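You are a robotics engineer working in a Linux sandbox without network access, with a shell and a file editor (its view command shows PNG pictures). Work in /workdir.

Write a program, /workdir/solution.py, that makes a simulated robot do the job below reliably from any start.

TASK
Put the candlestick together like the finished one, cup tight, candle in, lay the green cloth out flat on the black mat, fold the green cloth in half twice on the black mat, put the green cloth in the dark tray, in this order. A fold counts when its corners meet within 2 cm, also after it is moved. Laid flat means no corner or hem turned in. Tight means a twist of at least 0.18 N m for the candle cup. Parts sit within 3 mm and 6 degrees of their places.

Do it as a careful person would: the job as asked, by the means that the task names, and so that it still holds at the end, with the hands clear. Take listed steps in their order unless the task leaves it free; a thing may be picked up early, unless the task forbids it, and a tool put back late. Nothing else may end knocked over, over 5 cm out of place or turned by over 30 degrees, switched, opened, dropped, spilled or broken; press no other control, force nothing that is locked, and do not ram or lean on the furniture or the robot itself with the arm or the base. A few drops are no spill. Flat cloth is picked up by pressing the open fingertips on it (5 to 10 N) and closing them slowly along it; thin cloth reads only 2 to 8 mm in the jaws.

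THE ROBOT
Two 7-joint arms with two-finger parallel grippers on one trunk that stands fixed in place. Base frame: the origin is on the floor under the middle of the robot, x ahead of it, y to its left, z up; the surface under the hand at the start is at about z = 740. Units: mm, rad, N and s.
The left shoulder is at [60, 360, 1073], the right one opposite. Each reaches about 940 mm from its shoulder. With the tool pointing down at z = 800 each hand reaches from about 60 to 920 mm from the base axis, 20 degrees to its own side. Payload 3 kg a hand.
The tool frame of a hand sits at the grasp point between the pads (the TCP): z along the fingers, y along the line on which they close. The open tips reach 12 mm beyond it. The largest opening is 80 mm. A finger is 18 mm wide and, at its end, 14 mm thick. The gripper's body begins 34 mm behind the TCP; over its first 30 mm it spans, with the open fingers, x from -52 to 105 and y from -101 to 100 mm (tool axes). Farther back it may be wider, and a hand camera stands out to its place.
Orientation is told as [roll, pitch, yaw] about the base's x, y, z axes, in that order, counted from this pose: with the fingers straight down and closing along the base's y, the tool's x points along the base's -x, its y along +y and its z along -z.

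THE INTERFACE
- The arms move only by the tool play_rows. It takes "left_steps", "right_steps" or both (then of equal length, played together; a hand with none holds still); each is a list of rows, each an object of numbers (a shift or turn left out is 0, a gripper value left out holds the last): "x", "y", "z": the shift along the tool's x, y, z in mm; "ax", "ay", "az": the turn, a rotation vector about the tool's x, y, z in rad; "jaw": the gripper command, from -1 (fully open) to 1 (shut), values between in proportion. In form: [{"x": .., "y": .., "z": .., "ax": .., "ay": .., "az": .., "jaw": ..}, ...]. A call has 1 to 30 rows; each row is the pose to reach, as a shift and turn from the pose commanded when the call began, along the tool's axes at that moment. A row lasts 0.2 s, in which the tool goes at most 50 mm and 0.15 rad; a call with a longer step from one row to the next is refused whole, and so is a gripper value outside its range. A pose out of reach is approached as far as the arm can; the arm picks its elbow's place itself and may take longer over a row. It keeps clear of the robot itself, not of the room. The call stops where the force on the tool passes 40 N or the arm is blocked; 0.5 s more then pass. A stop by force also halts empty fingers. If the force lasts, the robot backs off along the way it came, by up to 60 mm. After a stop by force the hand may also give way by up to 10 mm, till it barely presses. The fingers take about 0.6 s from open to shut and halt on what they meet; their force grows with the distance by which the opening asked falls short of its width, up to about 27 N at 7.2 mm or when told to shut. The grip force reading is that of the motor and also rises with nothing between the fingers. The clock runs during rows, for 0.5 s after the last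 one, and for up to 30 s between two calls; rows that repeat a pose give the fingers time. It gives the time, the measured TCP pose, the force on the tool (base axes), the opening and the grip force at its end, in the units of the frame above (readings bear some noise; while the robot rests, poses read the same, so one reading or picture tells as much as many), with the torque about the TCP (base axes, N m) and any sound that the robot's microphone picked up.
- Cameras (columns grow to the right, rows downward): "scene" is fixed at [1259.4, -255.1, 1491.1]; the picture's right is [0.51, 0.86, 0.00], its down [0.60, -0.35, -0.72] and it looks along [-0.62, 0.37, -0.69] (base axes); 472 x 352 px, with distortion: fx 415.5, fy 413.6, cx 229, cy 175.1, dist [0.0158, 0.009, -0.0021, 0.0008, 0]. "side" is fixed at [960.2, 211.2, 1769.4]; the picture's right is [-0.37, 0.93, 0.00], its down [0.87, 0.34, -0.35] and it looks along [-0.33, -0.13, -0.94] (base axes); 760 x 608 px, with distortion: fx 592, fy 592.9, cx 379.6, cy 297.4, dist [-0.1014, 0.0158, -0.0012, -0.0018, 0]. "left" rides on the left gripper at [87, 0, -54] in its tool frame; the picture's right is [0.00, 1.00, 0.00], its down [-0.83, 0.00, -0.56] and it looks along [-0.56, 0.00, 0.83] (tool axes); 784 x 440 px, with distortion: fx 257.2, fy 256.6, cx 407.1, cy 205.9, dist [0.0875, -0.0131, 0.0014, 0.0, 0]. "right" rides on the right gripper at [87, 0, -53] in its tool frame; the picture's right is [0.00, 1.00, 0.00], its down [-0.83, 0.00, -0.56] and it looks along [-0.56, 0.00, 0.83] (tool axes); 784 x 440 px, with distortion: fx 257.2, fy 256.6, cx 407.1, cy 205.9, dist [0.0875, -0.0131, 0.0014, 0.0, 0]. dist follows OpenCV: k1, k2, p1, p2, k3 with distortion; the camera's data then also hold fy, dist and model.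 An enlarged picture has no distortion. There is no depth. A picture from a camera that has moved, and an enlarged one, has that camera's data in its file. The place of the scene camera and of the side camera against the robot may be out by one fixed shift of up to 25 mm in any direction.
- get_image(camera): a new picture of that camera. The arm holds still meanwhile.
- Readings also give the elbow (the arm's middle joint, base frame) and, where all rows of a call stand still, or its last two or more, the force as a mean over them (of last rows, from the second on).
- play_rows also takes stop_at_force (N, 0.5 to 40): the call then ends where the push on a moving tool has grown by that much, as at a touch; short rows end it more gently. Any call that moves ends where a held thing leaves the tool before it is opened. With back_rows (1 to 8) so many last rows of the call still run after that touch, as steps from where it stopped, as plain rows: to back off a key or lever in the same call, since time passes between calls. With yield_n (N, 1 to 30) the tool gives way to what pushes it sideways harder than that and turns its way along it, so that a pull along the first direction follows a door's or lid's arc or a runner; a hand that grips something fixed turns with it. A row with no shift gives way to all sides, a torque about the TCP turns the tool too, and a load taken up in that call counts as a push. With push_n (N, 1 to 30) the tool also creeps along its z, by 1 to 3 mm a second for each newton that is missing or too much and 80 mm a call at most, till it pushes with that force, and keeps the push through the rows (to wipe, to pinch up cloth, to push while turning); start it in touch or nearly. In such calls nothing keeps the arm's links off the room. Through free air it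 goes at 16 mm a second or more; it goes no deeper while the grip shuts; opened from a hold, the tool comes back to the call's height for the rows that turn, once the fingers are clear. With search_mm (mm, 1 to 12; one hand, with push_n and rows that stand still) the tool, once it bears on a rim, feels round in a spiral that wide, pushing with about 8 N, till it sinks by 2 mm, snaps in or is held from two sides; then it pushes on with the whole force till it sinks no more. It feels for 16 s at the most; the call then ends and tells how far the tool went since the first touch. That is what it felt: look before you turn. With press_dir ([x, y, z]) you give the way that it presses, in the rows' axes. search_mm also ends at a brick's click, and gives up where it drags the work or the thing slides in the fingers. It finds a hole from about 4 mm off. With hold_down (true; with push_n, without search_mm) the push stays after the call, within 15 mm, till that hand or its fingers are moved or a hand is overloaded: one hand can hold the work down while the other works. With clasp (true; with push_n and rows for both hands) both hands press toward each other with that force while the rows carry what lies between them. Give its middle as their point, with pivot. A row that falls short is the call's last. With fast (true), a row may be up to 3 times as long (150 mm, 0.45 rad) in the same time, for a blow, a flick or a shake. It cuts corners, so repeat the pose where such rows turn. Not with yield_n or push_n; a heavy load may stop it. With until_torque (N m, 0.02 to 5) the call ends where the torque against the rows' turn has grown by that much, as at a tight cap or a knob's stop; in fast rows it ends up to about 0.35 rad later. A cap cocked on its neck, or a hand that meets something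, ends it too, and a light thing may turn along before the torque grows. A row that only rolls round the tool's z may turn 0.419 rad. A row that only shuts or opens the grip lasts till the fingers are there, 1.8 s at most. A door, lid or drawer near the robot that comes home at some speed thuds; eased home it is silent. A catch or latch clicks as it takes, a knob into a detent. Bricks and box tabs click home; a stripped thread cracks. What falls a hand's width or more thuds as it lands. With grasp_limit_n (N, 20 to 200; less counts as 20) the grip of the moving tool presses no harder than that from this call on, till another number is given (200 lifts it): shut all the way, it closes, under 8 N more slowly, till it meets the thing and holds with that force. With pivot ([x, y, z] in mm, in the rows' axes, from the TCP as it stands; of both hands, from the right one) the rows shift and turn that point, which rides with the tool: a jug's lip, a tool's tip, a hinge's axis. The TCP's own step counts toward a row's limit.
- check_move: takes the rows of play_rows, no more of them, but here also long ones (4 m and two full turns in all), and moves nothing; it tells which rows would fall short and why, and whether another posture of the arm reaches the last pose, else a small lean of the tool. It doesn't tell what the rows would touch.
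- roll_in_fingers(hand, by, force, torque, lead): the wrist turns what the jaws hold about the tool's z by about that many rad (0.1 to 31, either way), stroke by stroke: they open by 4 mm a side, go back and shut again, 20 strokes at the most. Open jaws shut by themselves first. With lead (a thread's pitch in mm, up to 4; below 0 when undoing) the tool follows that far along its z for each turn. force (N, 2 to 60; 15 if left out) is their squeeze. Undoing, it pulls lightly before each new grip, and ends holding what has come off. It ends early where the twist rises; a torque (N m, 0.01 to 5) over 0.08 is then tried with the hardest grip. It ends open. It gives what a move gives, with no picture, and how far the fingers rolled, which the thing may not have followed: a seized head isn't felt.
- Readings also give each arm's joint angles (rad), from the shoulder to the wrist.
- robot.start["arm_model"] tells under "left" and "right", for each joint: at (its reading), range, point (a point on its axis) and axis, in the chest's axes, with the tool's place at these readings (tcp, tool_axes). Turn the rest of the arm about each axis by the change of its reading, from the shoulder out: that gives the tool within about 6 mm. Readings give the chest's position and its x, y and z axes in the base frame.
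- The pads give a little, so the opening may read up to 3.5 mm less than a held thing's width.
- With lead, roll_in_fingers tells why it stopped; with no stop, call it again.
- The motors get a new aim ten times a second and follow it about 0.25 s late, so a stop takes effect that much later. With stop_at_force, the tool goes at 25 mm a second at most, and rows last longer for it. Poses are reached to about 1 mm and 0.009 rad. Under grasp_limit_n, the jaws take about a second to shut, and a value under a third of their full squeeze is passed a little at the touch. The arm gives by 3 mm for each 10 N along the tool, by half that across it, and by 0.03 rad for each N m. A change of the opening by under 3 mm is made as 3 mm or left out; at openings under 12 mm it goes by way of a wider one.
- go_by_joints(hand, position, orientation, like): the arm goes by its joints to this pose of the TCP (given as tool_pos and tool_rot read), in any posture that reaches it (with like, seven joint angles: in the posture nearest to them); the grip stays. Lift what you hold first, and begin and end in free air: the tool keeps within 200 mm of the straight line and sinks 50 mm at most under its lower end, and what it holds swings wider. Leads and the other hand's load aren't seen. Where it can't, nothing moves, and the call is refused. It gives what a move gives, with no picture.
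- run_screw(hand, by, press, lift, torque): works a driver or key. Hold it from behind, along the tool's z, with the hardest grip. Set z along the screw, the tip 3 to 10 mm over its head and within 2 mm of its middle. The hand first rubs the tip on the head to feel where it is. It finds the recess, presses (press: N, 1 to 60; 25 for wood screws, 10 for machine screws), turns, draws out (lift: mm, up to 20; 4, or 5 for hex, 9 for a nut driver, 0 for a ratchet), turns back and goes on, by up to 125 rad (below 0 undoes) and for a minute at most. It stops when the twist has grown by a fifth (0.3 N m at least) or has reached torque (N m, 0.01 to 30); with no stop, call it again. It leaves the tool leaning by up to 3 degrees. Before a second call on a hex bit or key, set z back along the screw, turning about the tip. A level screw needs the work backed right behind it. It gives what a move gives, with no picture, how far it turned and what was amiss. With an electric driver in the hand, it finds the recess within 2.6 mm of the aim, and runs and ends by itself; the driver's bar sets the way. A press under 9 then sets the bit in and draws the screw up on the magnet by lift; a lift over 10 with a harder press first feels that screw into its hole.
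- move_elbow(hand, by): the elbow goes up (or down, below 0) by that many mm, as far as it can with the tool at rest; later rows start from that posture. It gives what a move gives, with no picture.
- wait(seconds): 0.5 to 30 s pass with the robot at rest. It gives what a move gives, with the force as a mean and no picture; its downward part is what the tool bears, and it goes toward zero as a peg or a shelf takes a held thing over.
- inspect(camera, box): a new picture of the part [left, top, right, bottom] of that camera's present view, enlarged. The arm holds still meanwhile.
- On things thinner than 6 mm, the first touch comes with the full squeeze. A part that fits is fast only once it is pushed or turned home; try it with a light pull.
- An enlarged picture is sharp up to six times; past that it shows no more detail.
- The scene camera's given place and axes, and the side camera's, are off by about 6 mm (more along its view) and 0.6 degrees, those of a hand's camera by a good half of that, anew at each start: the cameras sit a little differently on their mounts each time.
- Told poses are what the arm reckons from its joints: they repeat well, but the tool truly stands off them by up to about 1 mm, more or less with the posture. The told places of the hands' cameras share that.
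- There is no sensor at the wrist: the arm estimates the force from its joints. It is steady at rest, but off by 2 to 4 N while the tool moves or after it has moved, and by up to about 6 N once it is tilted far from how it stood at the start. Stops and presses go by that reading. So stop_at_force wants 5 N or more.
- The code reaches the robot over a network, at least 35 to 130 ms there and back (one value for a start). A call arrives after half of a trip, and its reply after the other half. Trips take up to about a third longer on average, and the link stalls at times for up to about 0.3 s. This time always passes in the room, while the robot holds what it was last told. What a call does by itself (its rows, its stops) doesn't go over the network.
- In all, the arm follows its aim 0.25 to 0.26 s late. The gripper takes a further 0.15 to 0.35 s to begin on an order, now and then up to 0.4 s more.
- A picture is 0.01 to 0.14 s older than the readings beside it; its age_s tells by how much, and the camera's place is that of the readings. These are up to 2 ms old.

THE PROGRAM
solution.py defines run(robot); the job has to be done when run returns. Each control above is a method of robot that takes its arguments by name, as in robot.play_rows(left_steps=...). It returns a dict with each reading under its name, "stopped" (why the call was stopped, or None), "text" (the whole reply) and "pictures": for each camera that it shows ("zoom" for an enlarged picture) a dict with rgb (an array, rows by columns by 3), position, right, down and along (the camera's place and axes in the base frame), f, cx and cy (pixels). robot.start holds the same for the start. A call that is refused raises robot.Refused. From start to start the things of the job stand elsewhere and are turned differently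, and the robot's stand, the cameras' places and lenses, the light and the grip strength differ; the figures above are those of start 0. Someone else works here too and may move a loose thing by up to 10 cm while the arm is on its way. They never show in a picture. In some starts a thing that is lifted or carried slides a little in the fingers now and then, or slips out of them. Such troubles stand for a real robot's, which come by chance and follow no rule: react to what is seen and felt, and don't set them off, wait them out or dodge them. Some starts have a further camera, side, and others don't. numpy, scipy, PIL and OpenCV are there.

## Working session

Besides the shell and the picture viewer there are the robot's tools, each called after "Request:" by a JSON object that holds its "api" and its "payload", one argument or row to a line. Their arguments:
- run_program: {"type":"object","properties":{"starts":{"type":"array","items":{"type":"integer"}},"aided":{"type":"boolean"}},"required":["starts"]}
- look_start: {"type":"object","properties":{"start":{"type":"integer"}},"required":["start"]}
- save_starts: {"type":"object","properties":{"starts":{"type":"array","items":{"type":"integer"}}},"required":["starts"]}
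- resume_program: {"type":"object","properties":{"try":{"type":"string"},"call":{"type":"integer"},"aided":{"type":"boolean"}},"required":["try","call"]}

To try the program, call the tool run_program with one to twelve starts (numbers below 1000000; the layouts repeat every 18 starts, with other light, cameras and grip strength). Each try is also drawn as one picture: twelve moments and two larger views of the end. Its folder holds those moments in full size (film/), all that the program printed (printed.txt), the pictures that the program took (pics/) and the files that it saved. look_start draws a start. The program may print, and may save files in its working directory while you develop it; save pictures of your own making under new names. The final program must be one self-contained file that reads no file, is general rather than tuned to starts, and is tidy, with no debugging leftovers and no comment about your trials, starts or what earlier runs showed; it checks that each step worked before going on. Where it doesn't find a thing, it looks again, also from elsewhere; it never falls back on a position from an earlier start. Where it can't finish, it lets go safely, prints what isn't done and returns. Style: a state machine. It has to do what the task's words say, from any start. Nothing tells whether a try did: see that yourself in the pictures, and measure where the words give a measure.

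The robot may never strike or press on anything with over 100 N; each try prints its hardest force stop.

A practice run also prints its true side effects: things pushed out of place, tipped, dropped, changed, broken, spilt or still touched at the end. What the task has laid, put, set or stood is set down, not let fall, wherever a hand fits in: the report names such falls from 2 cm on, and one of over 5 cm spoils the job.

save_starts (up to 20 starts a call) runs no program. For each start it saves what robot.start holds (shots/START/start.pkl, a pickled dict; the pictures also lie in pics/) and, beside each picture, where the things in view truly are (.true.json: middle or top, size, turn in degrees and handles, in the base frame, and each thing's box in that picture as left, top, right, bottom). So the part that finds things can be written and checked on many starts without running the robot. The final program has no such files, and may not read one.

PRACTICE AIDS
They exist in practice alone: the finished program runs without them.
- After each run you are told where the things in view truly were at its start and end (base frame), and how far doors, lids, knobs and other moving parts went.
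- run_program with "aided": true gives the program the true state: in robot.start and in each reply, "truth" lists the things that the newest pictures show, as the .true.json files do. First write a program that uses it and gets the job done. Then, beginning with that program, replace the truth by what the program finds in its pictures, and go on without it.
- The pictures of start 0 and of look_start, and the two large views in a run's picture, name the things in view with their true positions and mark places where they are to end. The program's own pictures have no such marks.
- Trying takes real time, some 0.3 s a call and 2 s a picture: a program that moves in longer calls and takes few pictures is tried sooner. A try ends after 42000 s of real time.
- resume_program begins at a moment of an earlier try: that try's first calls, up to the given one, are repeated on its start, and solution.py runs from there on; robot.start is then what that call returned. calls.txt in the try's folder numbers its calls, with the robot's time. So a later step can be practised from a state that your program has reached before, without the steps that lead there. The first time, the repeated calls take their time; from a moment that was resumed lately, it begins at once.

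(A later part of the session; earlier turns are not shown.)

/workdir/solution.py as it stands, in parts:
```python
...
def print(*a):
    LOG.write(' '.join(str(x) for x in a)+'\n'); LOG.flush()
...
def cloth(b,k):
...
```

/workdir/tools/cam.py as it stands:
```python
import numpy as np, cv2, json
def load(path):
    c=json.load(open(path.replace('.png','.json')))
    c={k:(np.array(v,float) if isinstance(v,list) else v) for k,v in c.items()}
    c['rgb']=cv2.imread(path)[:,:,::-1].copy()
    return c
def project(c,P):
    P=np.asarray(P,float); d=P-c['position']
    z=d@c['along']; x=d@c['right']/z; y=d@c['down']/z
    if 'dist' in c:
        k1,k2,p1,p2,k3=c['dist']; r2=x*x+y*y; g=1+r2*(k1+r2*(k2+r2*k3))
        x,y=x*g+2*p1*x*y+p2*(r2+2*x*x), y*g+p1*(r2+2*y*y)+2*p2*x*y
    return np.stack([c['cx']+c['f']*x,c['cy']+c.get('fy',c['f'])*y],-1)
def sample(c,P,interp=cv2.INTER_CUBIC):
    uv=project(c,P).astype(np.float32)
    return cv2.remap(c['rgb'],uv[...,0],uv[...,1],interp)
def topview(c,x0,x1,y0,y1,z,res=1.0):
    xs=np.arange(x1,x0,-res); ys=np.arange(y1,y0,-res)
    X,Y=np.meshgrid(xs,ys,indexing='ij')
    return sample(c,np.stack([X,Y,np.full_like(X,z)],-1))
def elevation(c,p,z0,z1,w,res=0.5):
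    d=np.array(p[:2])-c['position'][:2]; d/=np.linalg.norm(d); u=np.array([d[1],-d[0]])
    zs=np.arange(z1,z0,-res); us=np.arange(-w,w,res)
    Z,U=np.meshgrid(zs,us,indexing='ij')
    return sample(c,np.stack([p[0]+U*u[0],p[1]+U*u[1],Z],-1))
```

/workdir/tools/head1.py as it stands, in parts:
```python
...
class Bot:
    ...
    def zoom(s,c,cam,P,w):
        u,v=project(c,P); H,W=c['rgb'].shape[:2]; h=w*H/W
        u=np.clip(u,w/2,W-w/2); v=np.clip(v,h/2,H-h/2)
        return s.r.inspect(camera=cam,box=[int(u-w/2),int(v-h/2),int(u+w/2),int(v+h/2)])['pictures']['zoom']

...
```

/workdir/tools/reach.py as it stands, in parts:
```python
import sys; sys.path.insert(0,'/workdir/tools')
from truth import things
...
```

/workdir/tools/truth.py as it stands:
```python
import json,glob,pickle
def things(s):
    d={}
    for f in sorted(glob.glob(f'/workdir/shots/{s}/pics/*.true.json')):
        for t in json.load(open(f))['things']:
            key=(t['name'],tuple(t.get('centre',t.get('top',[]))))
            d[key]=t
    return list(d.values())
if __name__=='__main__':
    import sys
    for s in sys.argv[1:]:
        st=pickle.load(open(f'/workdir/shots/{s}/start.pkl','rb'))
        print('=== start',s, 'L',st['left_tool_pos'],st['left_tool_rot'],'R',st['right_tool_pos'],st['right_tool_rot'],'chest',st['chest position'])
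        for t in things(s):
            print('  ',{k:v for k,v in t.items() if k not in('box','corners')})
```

View /workdir/view/a.png

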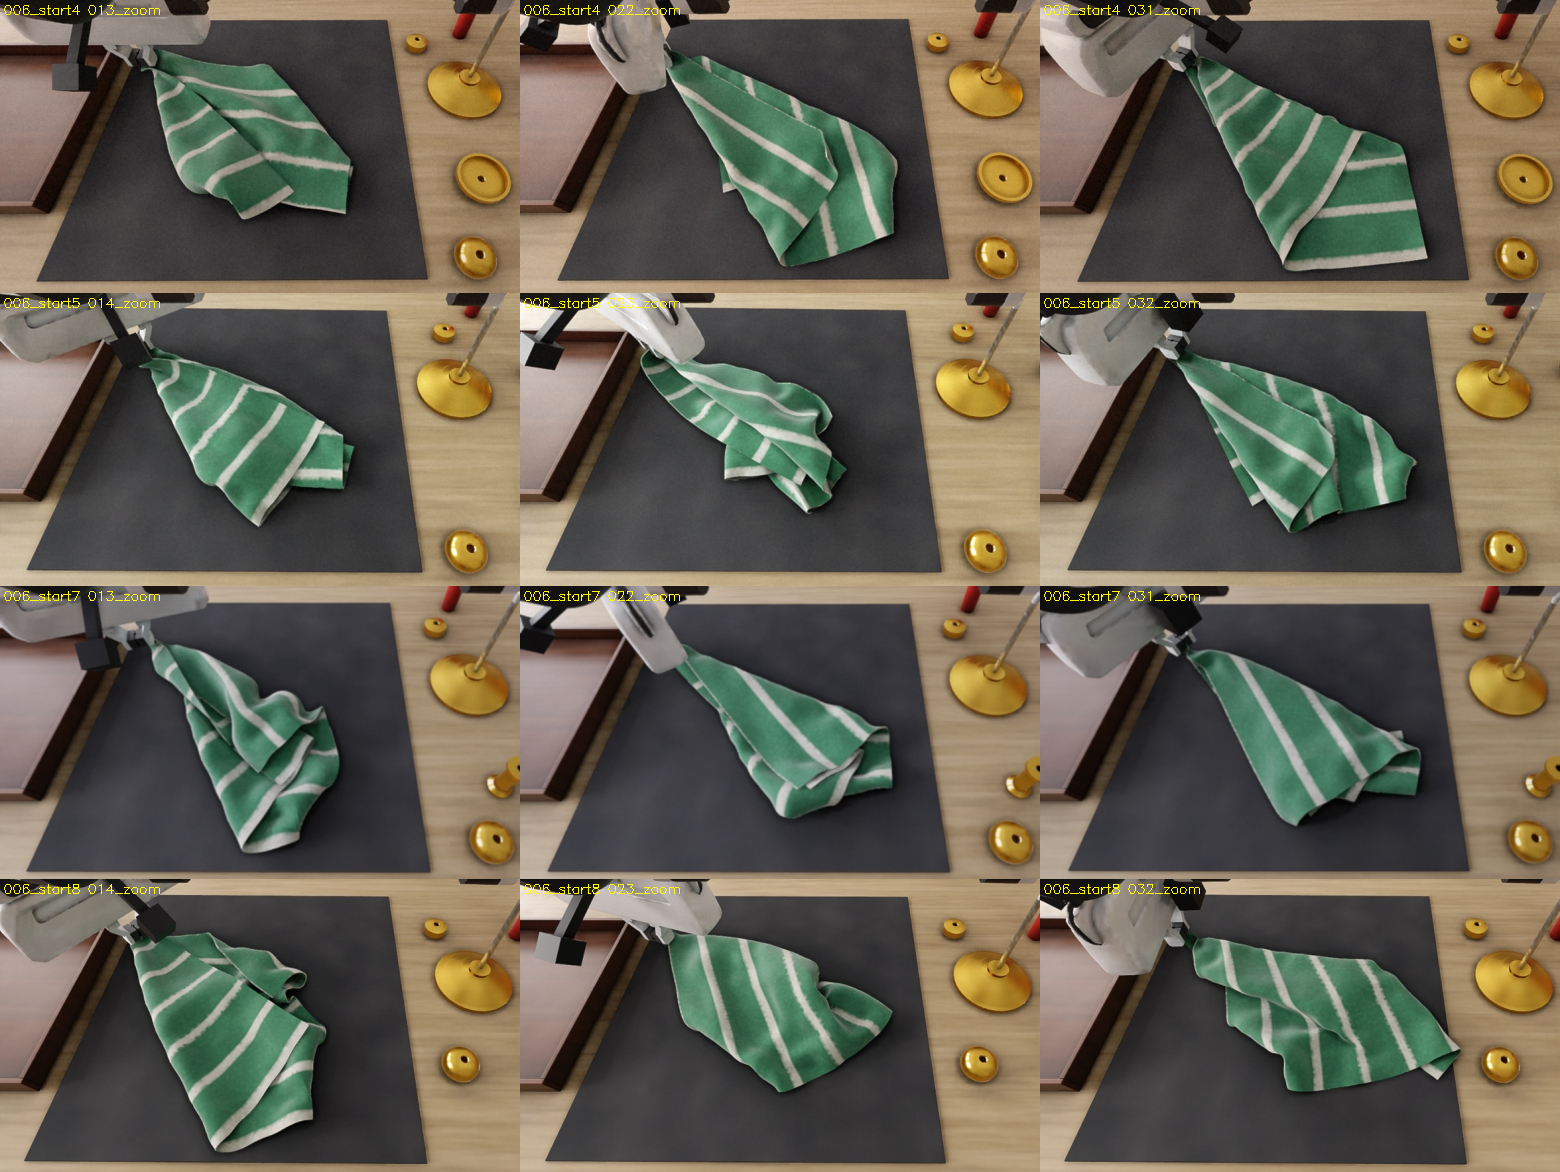

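```bash
cd /workdir && ls runs/006_start2/pics/*zoom.png && head -22 runs/006_start2/log.txt | grep -v cloth | cut -c1-70 && python3 -c "
import sys,glob; sys.path.insert(0,'tools')
from cam import *
ims=[]
for f in sorted(glob.glob('runs/006_start2/pics/*zoom.png'))[:3]:
    c=load(f); res=0.6
    xs=np.arange(750,450,-res); zs=np.arange(1120,870,-res); Z,X=np.meshgrid(zs,xs,indexing='ij')
    im=sample(c,np.stack([X,np.full_like(X,-100),Z],-1))
    for z in range(880,1120,20):
        r=int((1120-z)/res); cv2.line(im,(0,r),(500,r),(0,255,255) if z==900 else (90,90,90),1); cv2.putText(im,str(z-900),(0,r-2),0,0.4,(255,255,0),1)
    for x in range(460,760,20):
        cc=int((750-x)/res); cv2.line(im,(cc,0),(cc,420),(0,255,255) if x==600 else (90,90,90),1); cv2.putText(im,str(x-600),(cc-10,410),0,0.3,(255,255,0),1)
    ims.append(im)
cv2.imwrite('view/a.png',np.hstack(ims)[:,:,::-1])
"
```

```text
runs/006_start2/pics/006_zoom.png
runs/006_start2/pics/009_zoom.png
runs/006_start2/pics/013_zoom.png
runs/006_start2/pics/018_zoom.png
  l [599.3, 329.9, 999.9] [0.007, -0.97, -1.578] F [-0.7, 1.8, -1.2] T
  r [599.7, -100.6, 899.4] [-0.002, 0.0, -0.002] F [-1.4, -0.7, 1.0] T
  l [600.8, 250.2, 1009.5] [0.002, -0.971, -1.574] F [-0.8, 1.6, -2.1]
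  r [599.9, -99.7, 900.3] [-0.004, 0.002, 1.572] F [-1.1, -0.5, -0.5] 
  r [600.9, -100.8, 900.7] [0.0, 0.0, -1.569] F [-1.1, -0.1, 0.6] T [0
  r [598.9, -100.7, 900.3] [-0.002, 0.0, -1.447] F [-1.4, 0.2, 1.9] T 
   > ['right hand out of reach, approached as far as the arm can: row 
  r [599.7, -99.6, 899.9] [0.003, 0.002, -3.14] F [0.1, -1.0, -0.5] T 
  r [598.2, -98.5, 899.6] [0.009, 0.002, -1.442] F [-1.2, -0.7, 1.3] T
   > ['right hand out of reach, approached as far as the arm can: row 
  r [598.5, -98.5, 899.8] [0.009, 0.0, -1.444] F [-0.6, -0.8, 0.8] T [
  r [599.0, -97.7, 900.3] [0.009, 0.0, -1.444] F [-0.2, -0.9, -0.9] T 
  r [599.2, -97.9, 900.0] [0.009, 0.0, -1.444] F [-0.4, 0.2, -0.3] T [
  r [599.8, -97.1, 900.4] [0.009, 0.0, -1.444] F [-0.1, -0.4, -0.7] T 
  r [600.2, -96.7, 900.4] [0.009, 0.0, -1.444] F [-0.6, 0.0, 1.2] T [0
  r [599.5, -97.1, 900.5] [0.009, 0.0, -1.444] F [-0.5, 0.3, 0.5] T [-
  r [599.2, -97.8, 900.3] [0.009, 0.0, -1.444] F [-0.5, -0.3, 0.0] T [
  r [599.3, -97.7, 900.3] [0.009, 0.0, -1.444] F [-0.4, -1.2, 0.3] T [
```

View /workdir/view/a.png

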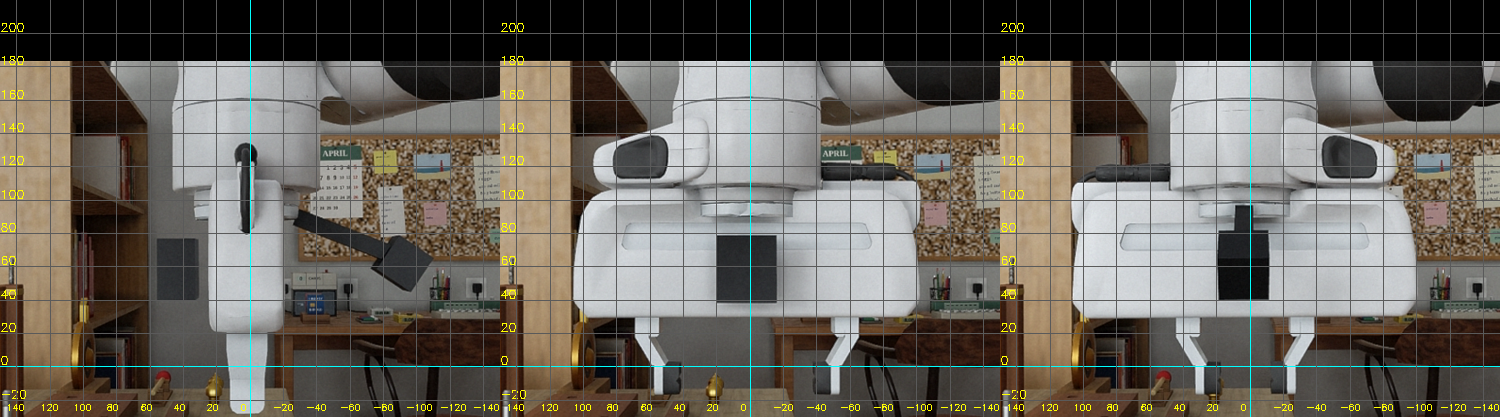

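```bash
cd /workdir && mkdir -p src
cat > src/00_head.py <<'EOF'
"""Put a candlestick together, then spread, fold and put away a cloth.

Lengths are in mm, angles in rad, all in the robot's base frame.  The file holds, in this order: poses and
cameras, the arms, seeing the table, keeping clear of things, the candlestick, the cloth, and the state machine.
"""
import itertools
import math
from dataclasses import dataclass, field

import cv2
import numpy as np
from scipy import ndimage
from scipy.optimize import least_squares, minimize
from scipy.spatial.transform import Rotation

HANDS = ("left", "right")
SHOULDER = {"left": np.array([60.0, 360.0, 1073.0]), "right": np.array([60.0, -360.0, 1073.0])}
YAW_RANGE = {"left": (-3.35, 1.80), "right": (-1.80, 3.35)}  # about the way from the shoulder to the hand
ARM_SPAN = 719.0  # shoulder to wrist, stretched out
WRIST_BACK, WRIST_ASIDE = 207.0, 88.0  # the wrist joint, from the TCP
TIP = 12.0  # the fingertips reach this far beyond the TCP
TABLE_GUESS = 740.0
MAT_THICKNESS = 2.0
UP = np.array([0.0, 0.0, 1.0])
FINGERS_DOWN = np.diag([-1.0, 1.0, -1.0])


class Setback(Exception):
    """A step did not work; the state machine looks again and tries anew."""


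EOF
cat > src/10_geometry.py <<'EOF'
# ---------------------------------------------------------------------------------------------------------------
# Poses and cameras
# ---------------------------------------------------------------------------------------------------------------

def norm(v):
    return float(np.linalg.norm(v))


def unit(v):
    return np.asarray(v, float) / max(norm(v), 1e-9)


def way(angle):
    return np.array([math.cos(angle), math.sin(angle)])


def angle_of(v):
    return math.atan2(v[1], v[0])


def wrap(angle, period=2 * math.pi):
    return (angle + period / 2) % period - period / 2


def left_of(v):
    return np.array([-v[1], v[0]])


def at(xy, z):
    """Points of the plane, put at a height."""
    xy = np.asarray(xy, float)[..., :2]
    return np.concatenate([xy, np.broadcast_to(np.asarray(z, float)[..., None], xy.shape[:-1] + (1,))], -1)


def lean_turn(lean):
    return Rotation.from_rotvec([lean[1], -lean[0], 0.0]).as_matrix()


class Pose:
    """A tool pose: the TCP, the yaw (not wrapped) and the lean, a level vector toward which the fingers point."""

    def __init__(self, point, yaw=0.0, lean=(0.0, 0.0)):
        self.point = np.array(point, float)
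        self.yaw = float(yaw)
        self.lean = np.array(lean, float)
        self.axes = lean_turn(self.lean) @ Rotation.from_euler("z", self.yaw).as_matrix() @ FINGERS_DOWN

    @classmethod
    def from_axes(cls, point, axes, yaw_near):
        lean = unit(axes[:2, 2]) * math.atan2(norm(axes[:2, 2]), -axes[2, 2])
        upright = lean_turn(lean).T @ axes @ FINGERS_DOWN
        return cls(point, yaw_near + wrap(angle_of(upright[:2, 0]) - yaw_near), lean)

    def to(self, point):
        return Pose(point, self.yaw, self.lean)

    def moved(self, shift):
        return self.to(self.point + shift)

    def at_height(self, z):
        return self.to(at(self.point, z))

    def turned(self, angle):
        return Pose(self.point, self.yaw + angle, self.lean)

    def blend(self, other, share):
        pairs = ((self.point, other.point), (self.yaw, other.yaw), (self.lean, other.lean))
        return Pose(*(a + share * (b - a) for a, b in pairs))

    def angle_to(self, other):
        return abs(other.yaw - self.yaw) + norm(other.lean - self.lean)

    def place(self, points):
        """Tool coordinates to base coordinates."""
        return self.point + np.asarray(points) @ self.axes.T


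def heading(hand, point):
    return angle_of(np.asarray(point)[:2] - SHOULDER[hand][:2])


def wrist_of(hand, pose):
    along = pose.axes[:, 2]
    back = pose.point - WRIST_BACK * along
    home = SHOULDER[hand] - back
    return back + WRIST_ASIDE * unit(home - (home @ along) * along)


def reach_left(hand, pose):
    """How much farther the arm could stretch in this pose."""
    return ARM_SPAN - norm(wrist_of(hand, pose) - SHOULDER[hand])


def yaw_allowed(hand, pose):
    low, high = YAW_RANGE[hand]
    return low <= pose.yaw - heading(hand, pose.point) <= high


def within_reach(hand, point, yaw, spare=8.0, most=0.7):
    """The pose at this point that leans outward no more than the reach demands, or None."""
    for tilt in np.arange(0.0, most + 1e-6, 0.025):
        pose = Pose(point, yaw, tilt * way(heading(hand, point)))
        if reach_left(hand, pose) >= spare:
            return pose
    return None


class View:
    """A picture with the camera that took it."""

    def __init__(self, picture, camera):
        self.camera = camera
        self.rgb = np.ascontiguousarray(picture["rgb"], np.uint8)
        self.told_position = np.array(picture["position"], float)
        told = np.array([picture["right"], picture["down"], picture["along"]], float).T
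        self.told_axes = Rotation.from_matrix(told).as_matrix()
        self.focal = np.array([picture["f"], picture.get("fy", picture["f"])], float)
        self.middle = np.array([picture["cx"], picture["cy"]], float)
        self.dist = np.array(picture.get("dist", np.zeros(5)), float)
        self.size = np.array(self.rgb.shape[1::-1])
        self.correct(np.zeros(6))

    def correct(self, error):
        """Allow for the camera's seat on its mount: a shift and a turn, in the camera's axes."""
        self.position = self.told_position + self.told_axes @ error[:3]
        self.axes = self.told_axes @ Rotation.from_rotvec(error[3:]).as_matrix()
        return self

    def project(self, points):
        """Pixels of points; those behind or far beside the camera land outside the picture."""
        local = (np.asarray(points, float) - self.position) @ self.axes
        depth = np.maximum(local[..., 2], 1e-3)
        x, y = local[..., 0] / depth, local[..., 1] / depth
        r2 = x * x + y * y
        k1, k2, p1, p2, k3 = self.dist
        gain = 1 + r2 * (k1 + r2 * (k2 + r2 * k3))
        bent = np.stack([x * gain + 2 * p1 * x * y + p2 * (r2 + 2 * x * x),
                         y * gain + p1 * (r2 + 2 * y * y) + 2 * p2 * x * y], -1)
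        return np.where((r2 < 4.0)[..., None], bent * self.focal + self.middle, -1e4)

    def sees(self, points, border=2.0):
        pixels = self.project(points)
        return np.all((pixels >= border) & (pixels <= self.size - 1 - border), -1)

    def on_plane(self, pixels, z):
        """Where the rays through these pixels meet the level plane at z."""
        flat = (np.asarray(pixels, float).reshape(-1, 1, 2) - self.middle) / self.focal
        flat = cv2.undistortPoints(flat, np.eye(3), self.dist).reshape(-1, 2)
        rays = at(flat, 1.0) @ self.axes.T
        return self.position + rays * ((z - self.position[2]) / np.minimum(rays[:, 2], -1e-3))[:, None]

    def sample(self, points, image=None):
        """The picture's values (or those of a map made from it) at a 2-D array of points."""
        pixels = self.project(points).astype(np.float32)
        return cv2.remap(self.rgb if image is None else image, pixels[..., 0], pixels[..., 1], cv2.INTER_LINEAR)


class Grid:
    """A patch of the table as an array: rows along x, columns along y."""

    def __init__(self, low, high, cell):
        self.low, self.cell = np.array(low, float), cell
        steps = [np.arange(a, b, cell) for a, b in zip(low, high)]
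        self.xy = np.stack(np.meshgrid(*steps, indexing="ij"), -1)
        self.shape = self.xy.shape[:2]

    def lookup(self, array, points, outside=0):
        index = np.round((np.asarray(points)[..., :2] - self.low) / self.cell).astype(int)
        inside = np.all((index >= 0) & (index < self.shape), -1)
        index = np.clip(index, 0, np.array(self.shape) - 1)
        return np.where(inside, array[index[..., 0], index[..., 1]], outside)

    def outline(self, mask):
        """The points round the largest patch of a mask, anticlockwise from above."""
        contours, _ = cv2.findContours(mask.astype(np.uint8), cv2.RETR_EXTERNAL, cv2.CHAIN_APPROX_NONE)
        contour = max(contours, key=cv2.contourArea)[:, 0, ::-1].astype(np.float32)
        turning = 1 if cv2.contourArea(contour, oriented=True) > 0 else -1
        return self.low + contour[::turning].astype(float) * self.cell


@dataclass
class Rectangle:
    """A level rectangle whose first axis is the one nearest to the base's x."""
    centre: np.ndarray
    size: np.ndarray
    yaw: float

    @classmethod
    def around(cls, points):
        centre, size, degrees = cv2.minAreaRect(np.asarray(points, np.float32))
        yaw = wrap(math.radians(degrees), math.pi / 2)
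        swapped = abs(wrap(math.radians(degrees) - yaw, math.pi)) > 1.0
        return cls(np.array(centre), np.array(size[::-1] if swapped else size), yaw)

    @property
    def axes(self):
        return np.array([way(self.yaw), left_of(way(self.yaw))])

    def place(self, local):
        return self.centre + np.asarray(local, float) @ self.axes

    def local(self, points):
        return (np.asarray(points, float)[..., :2] - self.centre) @ self.axes.T

    def corners(self):
        """Near right, far right, far left, near left."""
        return self.place(np.array([[-1, -1], [1, -1], [1, 1], [-1, 1]]) * self.size / 2)

    def outside(self, points):
        """How far points lie outside (below 0: inside)."""
        return np.max(np.abs(self.local(points)) - self.size / 2, -1)


EOF
cat > src/20_arms.py <<'EOF'
# ---------------------------------------------------------------------------------------------------------------
# The arms
# ---------------------------------------------------------------------------------------------------------------

class Arms:
    """Moves the hands through poses given in the base frame, and takes pictures."""

    ROWS_PER_CALL = 30
    TURN_PER_ROW = 0.135
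    ROLL_PER_ROW = 0.38

    def __init__(self, robot):
        self.robot = robot
        self.reading = robot.start
        self.camera_error = {hand: np.zeros(6) for hand in HANDS}
        self.aim = {hand: Pose(np.zeros(3)) for hand in HANDS}
        self.aim = {hand: self.pose(hand) for hand in HANDS}

    def pose(self, hand):
        axes = Rotation.from_euler("xyz", self.reading[hand + "_tool_rot"]).as_matrix() @ FINGERS_DOWN
        return Pose.from_axes(self.reading[hand + "_tool_pos"], axes, self.aim[hand].yaw)

    def width(self, hand):
        return self.reading[hand + "_width"]

    def force(self, hand):
        return np.array(self.reading[hand + "_ft_force"], float)

    def squeeze(self, hand):
        return self.reading[hand + "_gripper_force"]

    def row(self, hand, pose, width):
        start = self.aim[hand]
        shift = start.axes.T @ (pose.point - start.point)
        turn = Rotation.from_matrix(start.axes.T @ pose.axes).as_rotvec()
        if norm(pose.lean - start.lean) < 1e-9:
            turn = np.array([0.0, 0.0, start.yaw - pose.yaw])
        row = dict(zip(("x", "y", "z", "ax", "ay", "az"), map(float, np.r_[shift, turn])))
        if width is not None:
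            row["jaw"] = float(np.clip(1 - width / 40, -1, 1))
        return row

    def play(self, poses, widths=None, **options):
        """One call: for each hand a list of poses, one to a row, and maybe one of openings.  Tells why it stopped."""
        steps = {hand + "_steps": [self.row(hand, pose, widths[hand][i] if widths else None)
                                   for i, pose in enumerate(rows)] for hand, rows in poses.items()}
        before = dict(self.aim)
        self.reading = self.robot.play_rows(**steps, **options)
        stopped = self.reading["stopped"]
        for hand, rows in poses.items():
            self.track_aim(hand, [before[hand]] + rows, stopped, "push_n" in options)
        return stopped

    def track_aim(self, hand, rows, stopped, pushed):
        """Rows count from the commanded pose, which is not told: follow it from the rows and the readings."""
        if stopped:
            told = self.reading[hand + "_tool_pos"], self.reading[hand + "_joint angles"][6]
            self.aim[hand] = Pose(told[0], heading(hand, told[0]) + (told[1] if hand == "left" else -told[1]))
            self.aim[hand] = self.pose(hand)
            return
        self.aim[hand] = rows[-1]
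        measured = self.pose(hand)
        astray = norm(measured.point - rows[-1].point) > 4.0 or rows[-1].angle_to(measured) > 0.05
        if pushed or "out of reach" in self.reading["text"]:
            self.aim[hand] = measured
        elif norm(self.force(hand)) < 7.0:
            self.aim[hand] = rows[-1].blend(measured, 0.6 if astray else 0.25)

    def follow(self, paths, step=40.0, width=None, rest=0, **options):
        """Go through waypoints, both hands in step.  Tells why it stopped, or None."""
        rows = {hand: [] for hand in paths}
        here = {hand: self.aim[hand] for hand in paths}
        for leg in zip(*paths.values()):
            goals = dict(zip(paths, leg))
            count = max(self.rows_needed(here[hand], goals[hand], step) for hand in paths)
            for hand in paths:
                rows[hand] += [here[hand].blend(goals[hand], (i + 1) / count) for i in range(count)]
            here = goals
        rows = {hand: poses + poses[-1:] * rest for hand, poses in rows.items()}
        total = len(next(iter(rows.values())))
        first = 0
        while first < total:
            last = self.end_of_call(rows, first, total)
            part = {hand: poses[first:last] for hand, poses in rows.items()}
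            widths = None if width is None else {hand: [width] * (last - first) for hand in paths}
            if any(self.rows_needed(self.aim[hand], part[hand][0], 46.0, 0.148) > 1 for hand in paths):
                stopped = self.follow({hand: part[hand][:1] for hand in paths}, min(step, 30.0), width, **options)
                last = first + 1
            else:
                stopped = self.play(part, widths, **options)
            if stopped:
                return stopped
            first = last
        return None

    def rows_needed(self, start, goal, step, turn=TURN_PER_ROW):
        only_rolls = norm(goal.point - start.point) < 1e-6 and norm(goal.lean - start.lean) < 1e-9
        turns = start.angle_to(goal) / (self.ROLL_PER_ROW + 1e-6 if only_rolls else turn)
        return max(1, math.ceil(max(norm(goal.point - start.point) / step, turns) - 1e-6))

    def end_of_call(self, rows, first, total):
        """A call takes 30 rows and well under half a turn."""
        last = first + 1
        while last < min(total, first + self.ROWS_PER_CALL) and all(
                self.aim[hand].angle_to(poses[last]) < 2.9 for hand, poses in rows.items()):
            last += 1
        return last

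    def move(self, hand, *poses, **options):
        return self.follow({hand: poses}, **options)

    def roll(self, hand, angle):
        return self.move(hand, self.aim[hand].turned(angle))

    def jaws(self, width, *hands, **options):
        """Open or shut the jaws; a call that ends early, as when soft things give, is repeated."""
        for _ in range(4):
            if not self.play({hand: [self.aim[hand]] for hand in hands}, {hand: [width] for hand in hands}, **options):
                return

    def wait(self, seconds):
        self.reading = self.robot.wait(seconds=seconds)

    def view(self, picture, camera):
        return View(picture, camera).correct(self.camera_error.get(camera, np.zeros(6)))

    def look(self, camera):
        return self.view(self.robot.get_image(camera=camera)["pictures"][camera], camera)

    def lens(self, hand):
        """The hand's camera as it stands now, without a new picture."""
        start = self.robot.start
        view = View(start["pictures"][hand], hand)
        axes = Rotation.from_euler("xyz", start[hand + "_tool_rot"]).as_matrix() @ FINGERS_DOWN
        pose = self.pose(hand)
        view.told_position = pose.place(axes.T @ (view.told_position - start[hand + "_tool_pos"]))
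        view.told_axes = pose.axes @ axes.T @ view.told_axes
        return view.correct(self.camera_error[hand])

    def zoom(self, hand, points):
        """An enlarged picture from the hand's camera that takes in these points."""
        lens = self.lens(hand)
        pixels = np.clip(lens.project(points).reshape(-1, 2), 0, lens.size)
        low, high = pixels.min(0), pixels.max(0)
        size = lens.size * np.clip(np.max((high - low) / lens.size), 1 / 6, 0.95)
        corner = np.clip((low + high - size) / 2, 0, lens.size - size)
        box = [int(v) for v in np.r_[corner, corner + size]]
        return self.view(self.robot.inspect(camera=hand, box=box)["pictures"]["zoom"], hand)


EOF
cat > tools/off.py <<'EOF'
# offline helpers: exec the modules
import glob,pickle,json,sys,os
import numpy as np,cv2
sys.path.insert(0,'/workdir/tools')
from truth import things
for f in sorted(glob.glob('/workdir/src/*.py')): exec(compile(open(f).read(),f,'exec'))
np.set_printoptions(suppress=True,precision=2,linewidth=200)
def start(s): return pickle.load(open(f'/workdir/shots/{s}/start.pkl','rb'))
def loadview(path,camera=None):
    c=json.load(open(path.replace('.png','.json'))); c['rgb']=cv2.imread(path)[:,:,::-1]
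    return View(c,camera or os.path.basename(path)[4:-4])
def show(a): return np.ascontiguousarray(a[::-1,::-1])
def tile(ims,cols,path='/workdir/view/a.png',labels=None):
    ims=[np.ascontiguousarray(np.dstack([i]*3) if i.ndim==2 else i).astype(np.uint8) for i in ims]
    H=max(i.shape[0] for i in ims); W=max(i.shape[1] for i in ims)
    ims=[np.pad(i,((0,H-i.shape[0]),(0,W-i.shape[1]),(0,0))) for i in ims]
    for i,l in zip(ims,labels or []): cv2.putText(i,str(l),(3,13),0,0.42,(255,255,0),1)
    ims+=[ims[0]*0]*(-len(ims)%cols)
    cv2.imwrite(path,np.vstack([np.hstack(ims[i:i+cols]) for i in range(0,len(ims),cols)])[:,:,::-1])
EOF
python3 - <<'EOF'
exec(open('/workdir/tools/off.py').read())
g=Grid((500,-450),(1050,600),4)
ims=[]
for s in range(18):
    st=start(s); v=View(st['pictures']['left'],'left'); ims.append(show(v.sample(at(g.xy,742))))
    dy=100 if s==3 else 0
    o=[]
    for cam in('left','scene'):
      v=View(st['pictures'][cam],cam)
      for p in [(620,150+dy),(880,60+dy),(700,-102+dy),(760,400+dy),(790,170+dy)]:
        o.append(v.sample(at(np.array([[p]]),742),cv2.blur(v.rgb,(3,3)))[0,0].tolist())
    if s%2==0: print(s,o)
tile(ims,6,labels=range(18))
EOF
```

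```text
0 [[55, 53, 54], [53, 51, 51], [156, 130, 98], [113, 81, 70], [40, 82, 57], [63, 64, 67], [60, 61, 64], [170, 153, 122], [116, 84, 72], [71, 113, 92]]
2 [[45, 47, 51], [110, 114, 116], [136, 119, 88], [90, 65, 57], [41, 89, 66], [48, 50, 53], [46, 48, 51], [107, 95, 78], [81, 48, 34], [64, 111, 87]]
4 [[50, 53, 58], [49, 53, 58], [144, 130, 104], [104, 84, 79], [57, 114, 91], [57, 58, 63], [55, 57, 61], [153, 135, 107], [96, 63, 49], [66, 123, 96]]
6 [[45, 47, 51], [45, 47, 50], [129, 114, 85], [90, 65, 55], [52, 106, 78], [40, 38, 39], [38, 37, 37], [133, 110, 81], [109, 88, 81], [33, 54, 38]]
8 [[39, 38, 38], [36, 38, 39], [113, 96, 69], [93, 77, 72], [20, 54, 35], [58, 56, 56], [54, 52, 53], [136, 116, 91], [102, 59, 40], [76, 121, 94]]
10 [[47, 49, 54], [47, 48, 53], [143, 125, 98], [100, 78, 73], [27, 68, 49], [61, 62, 66], [63, 63, 66], [115, 101, 86], [103, 64, 51], [78, 127, 101]]
12 [[46, 48, 52], [44, 45, 49], [121, 105, 79], [95, 75, 71], [26, 63, 46], [55, 56, 62], [53, 54, 60], [147, 129, 100], [93, 59, 46], [198, 214, 208]]
14 [[49, 50, 56], [46, 48, 53], [140, 123, 95], [109, 88, 83], [31, 76, 55], [56, 58, 62], [54, 55, 60], [110, 98, 82], [97, 60, 43], [71, 115, 95]]
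16 [[46, 47, 50], [45, 46, 49], [139, 117, 88], [93, 64, 54], [58, 111, 83], [61, 61, 63], [59, 58, 61], [165, 140, 107], [121, 92, 83], [30, 36, 34]]
```

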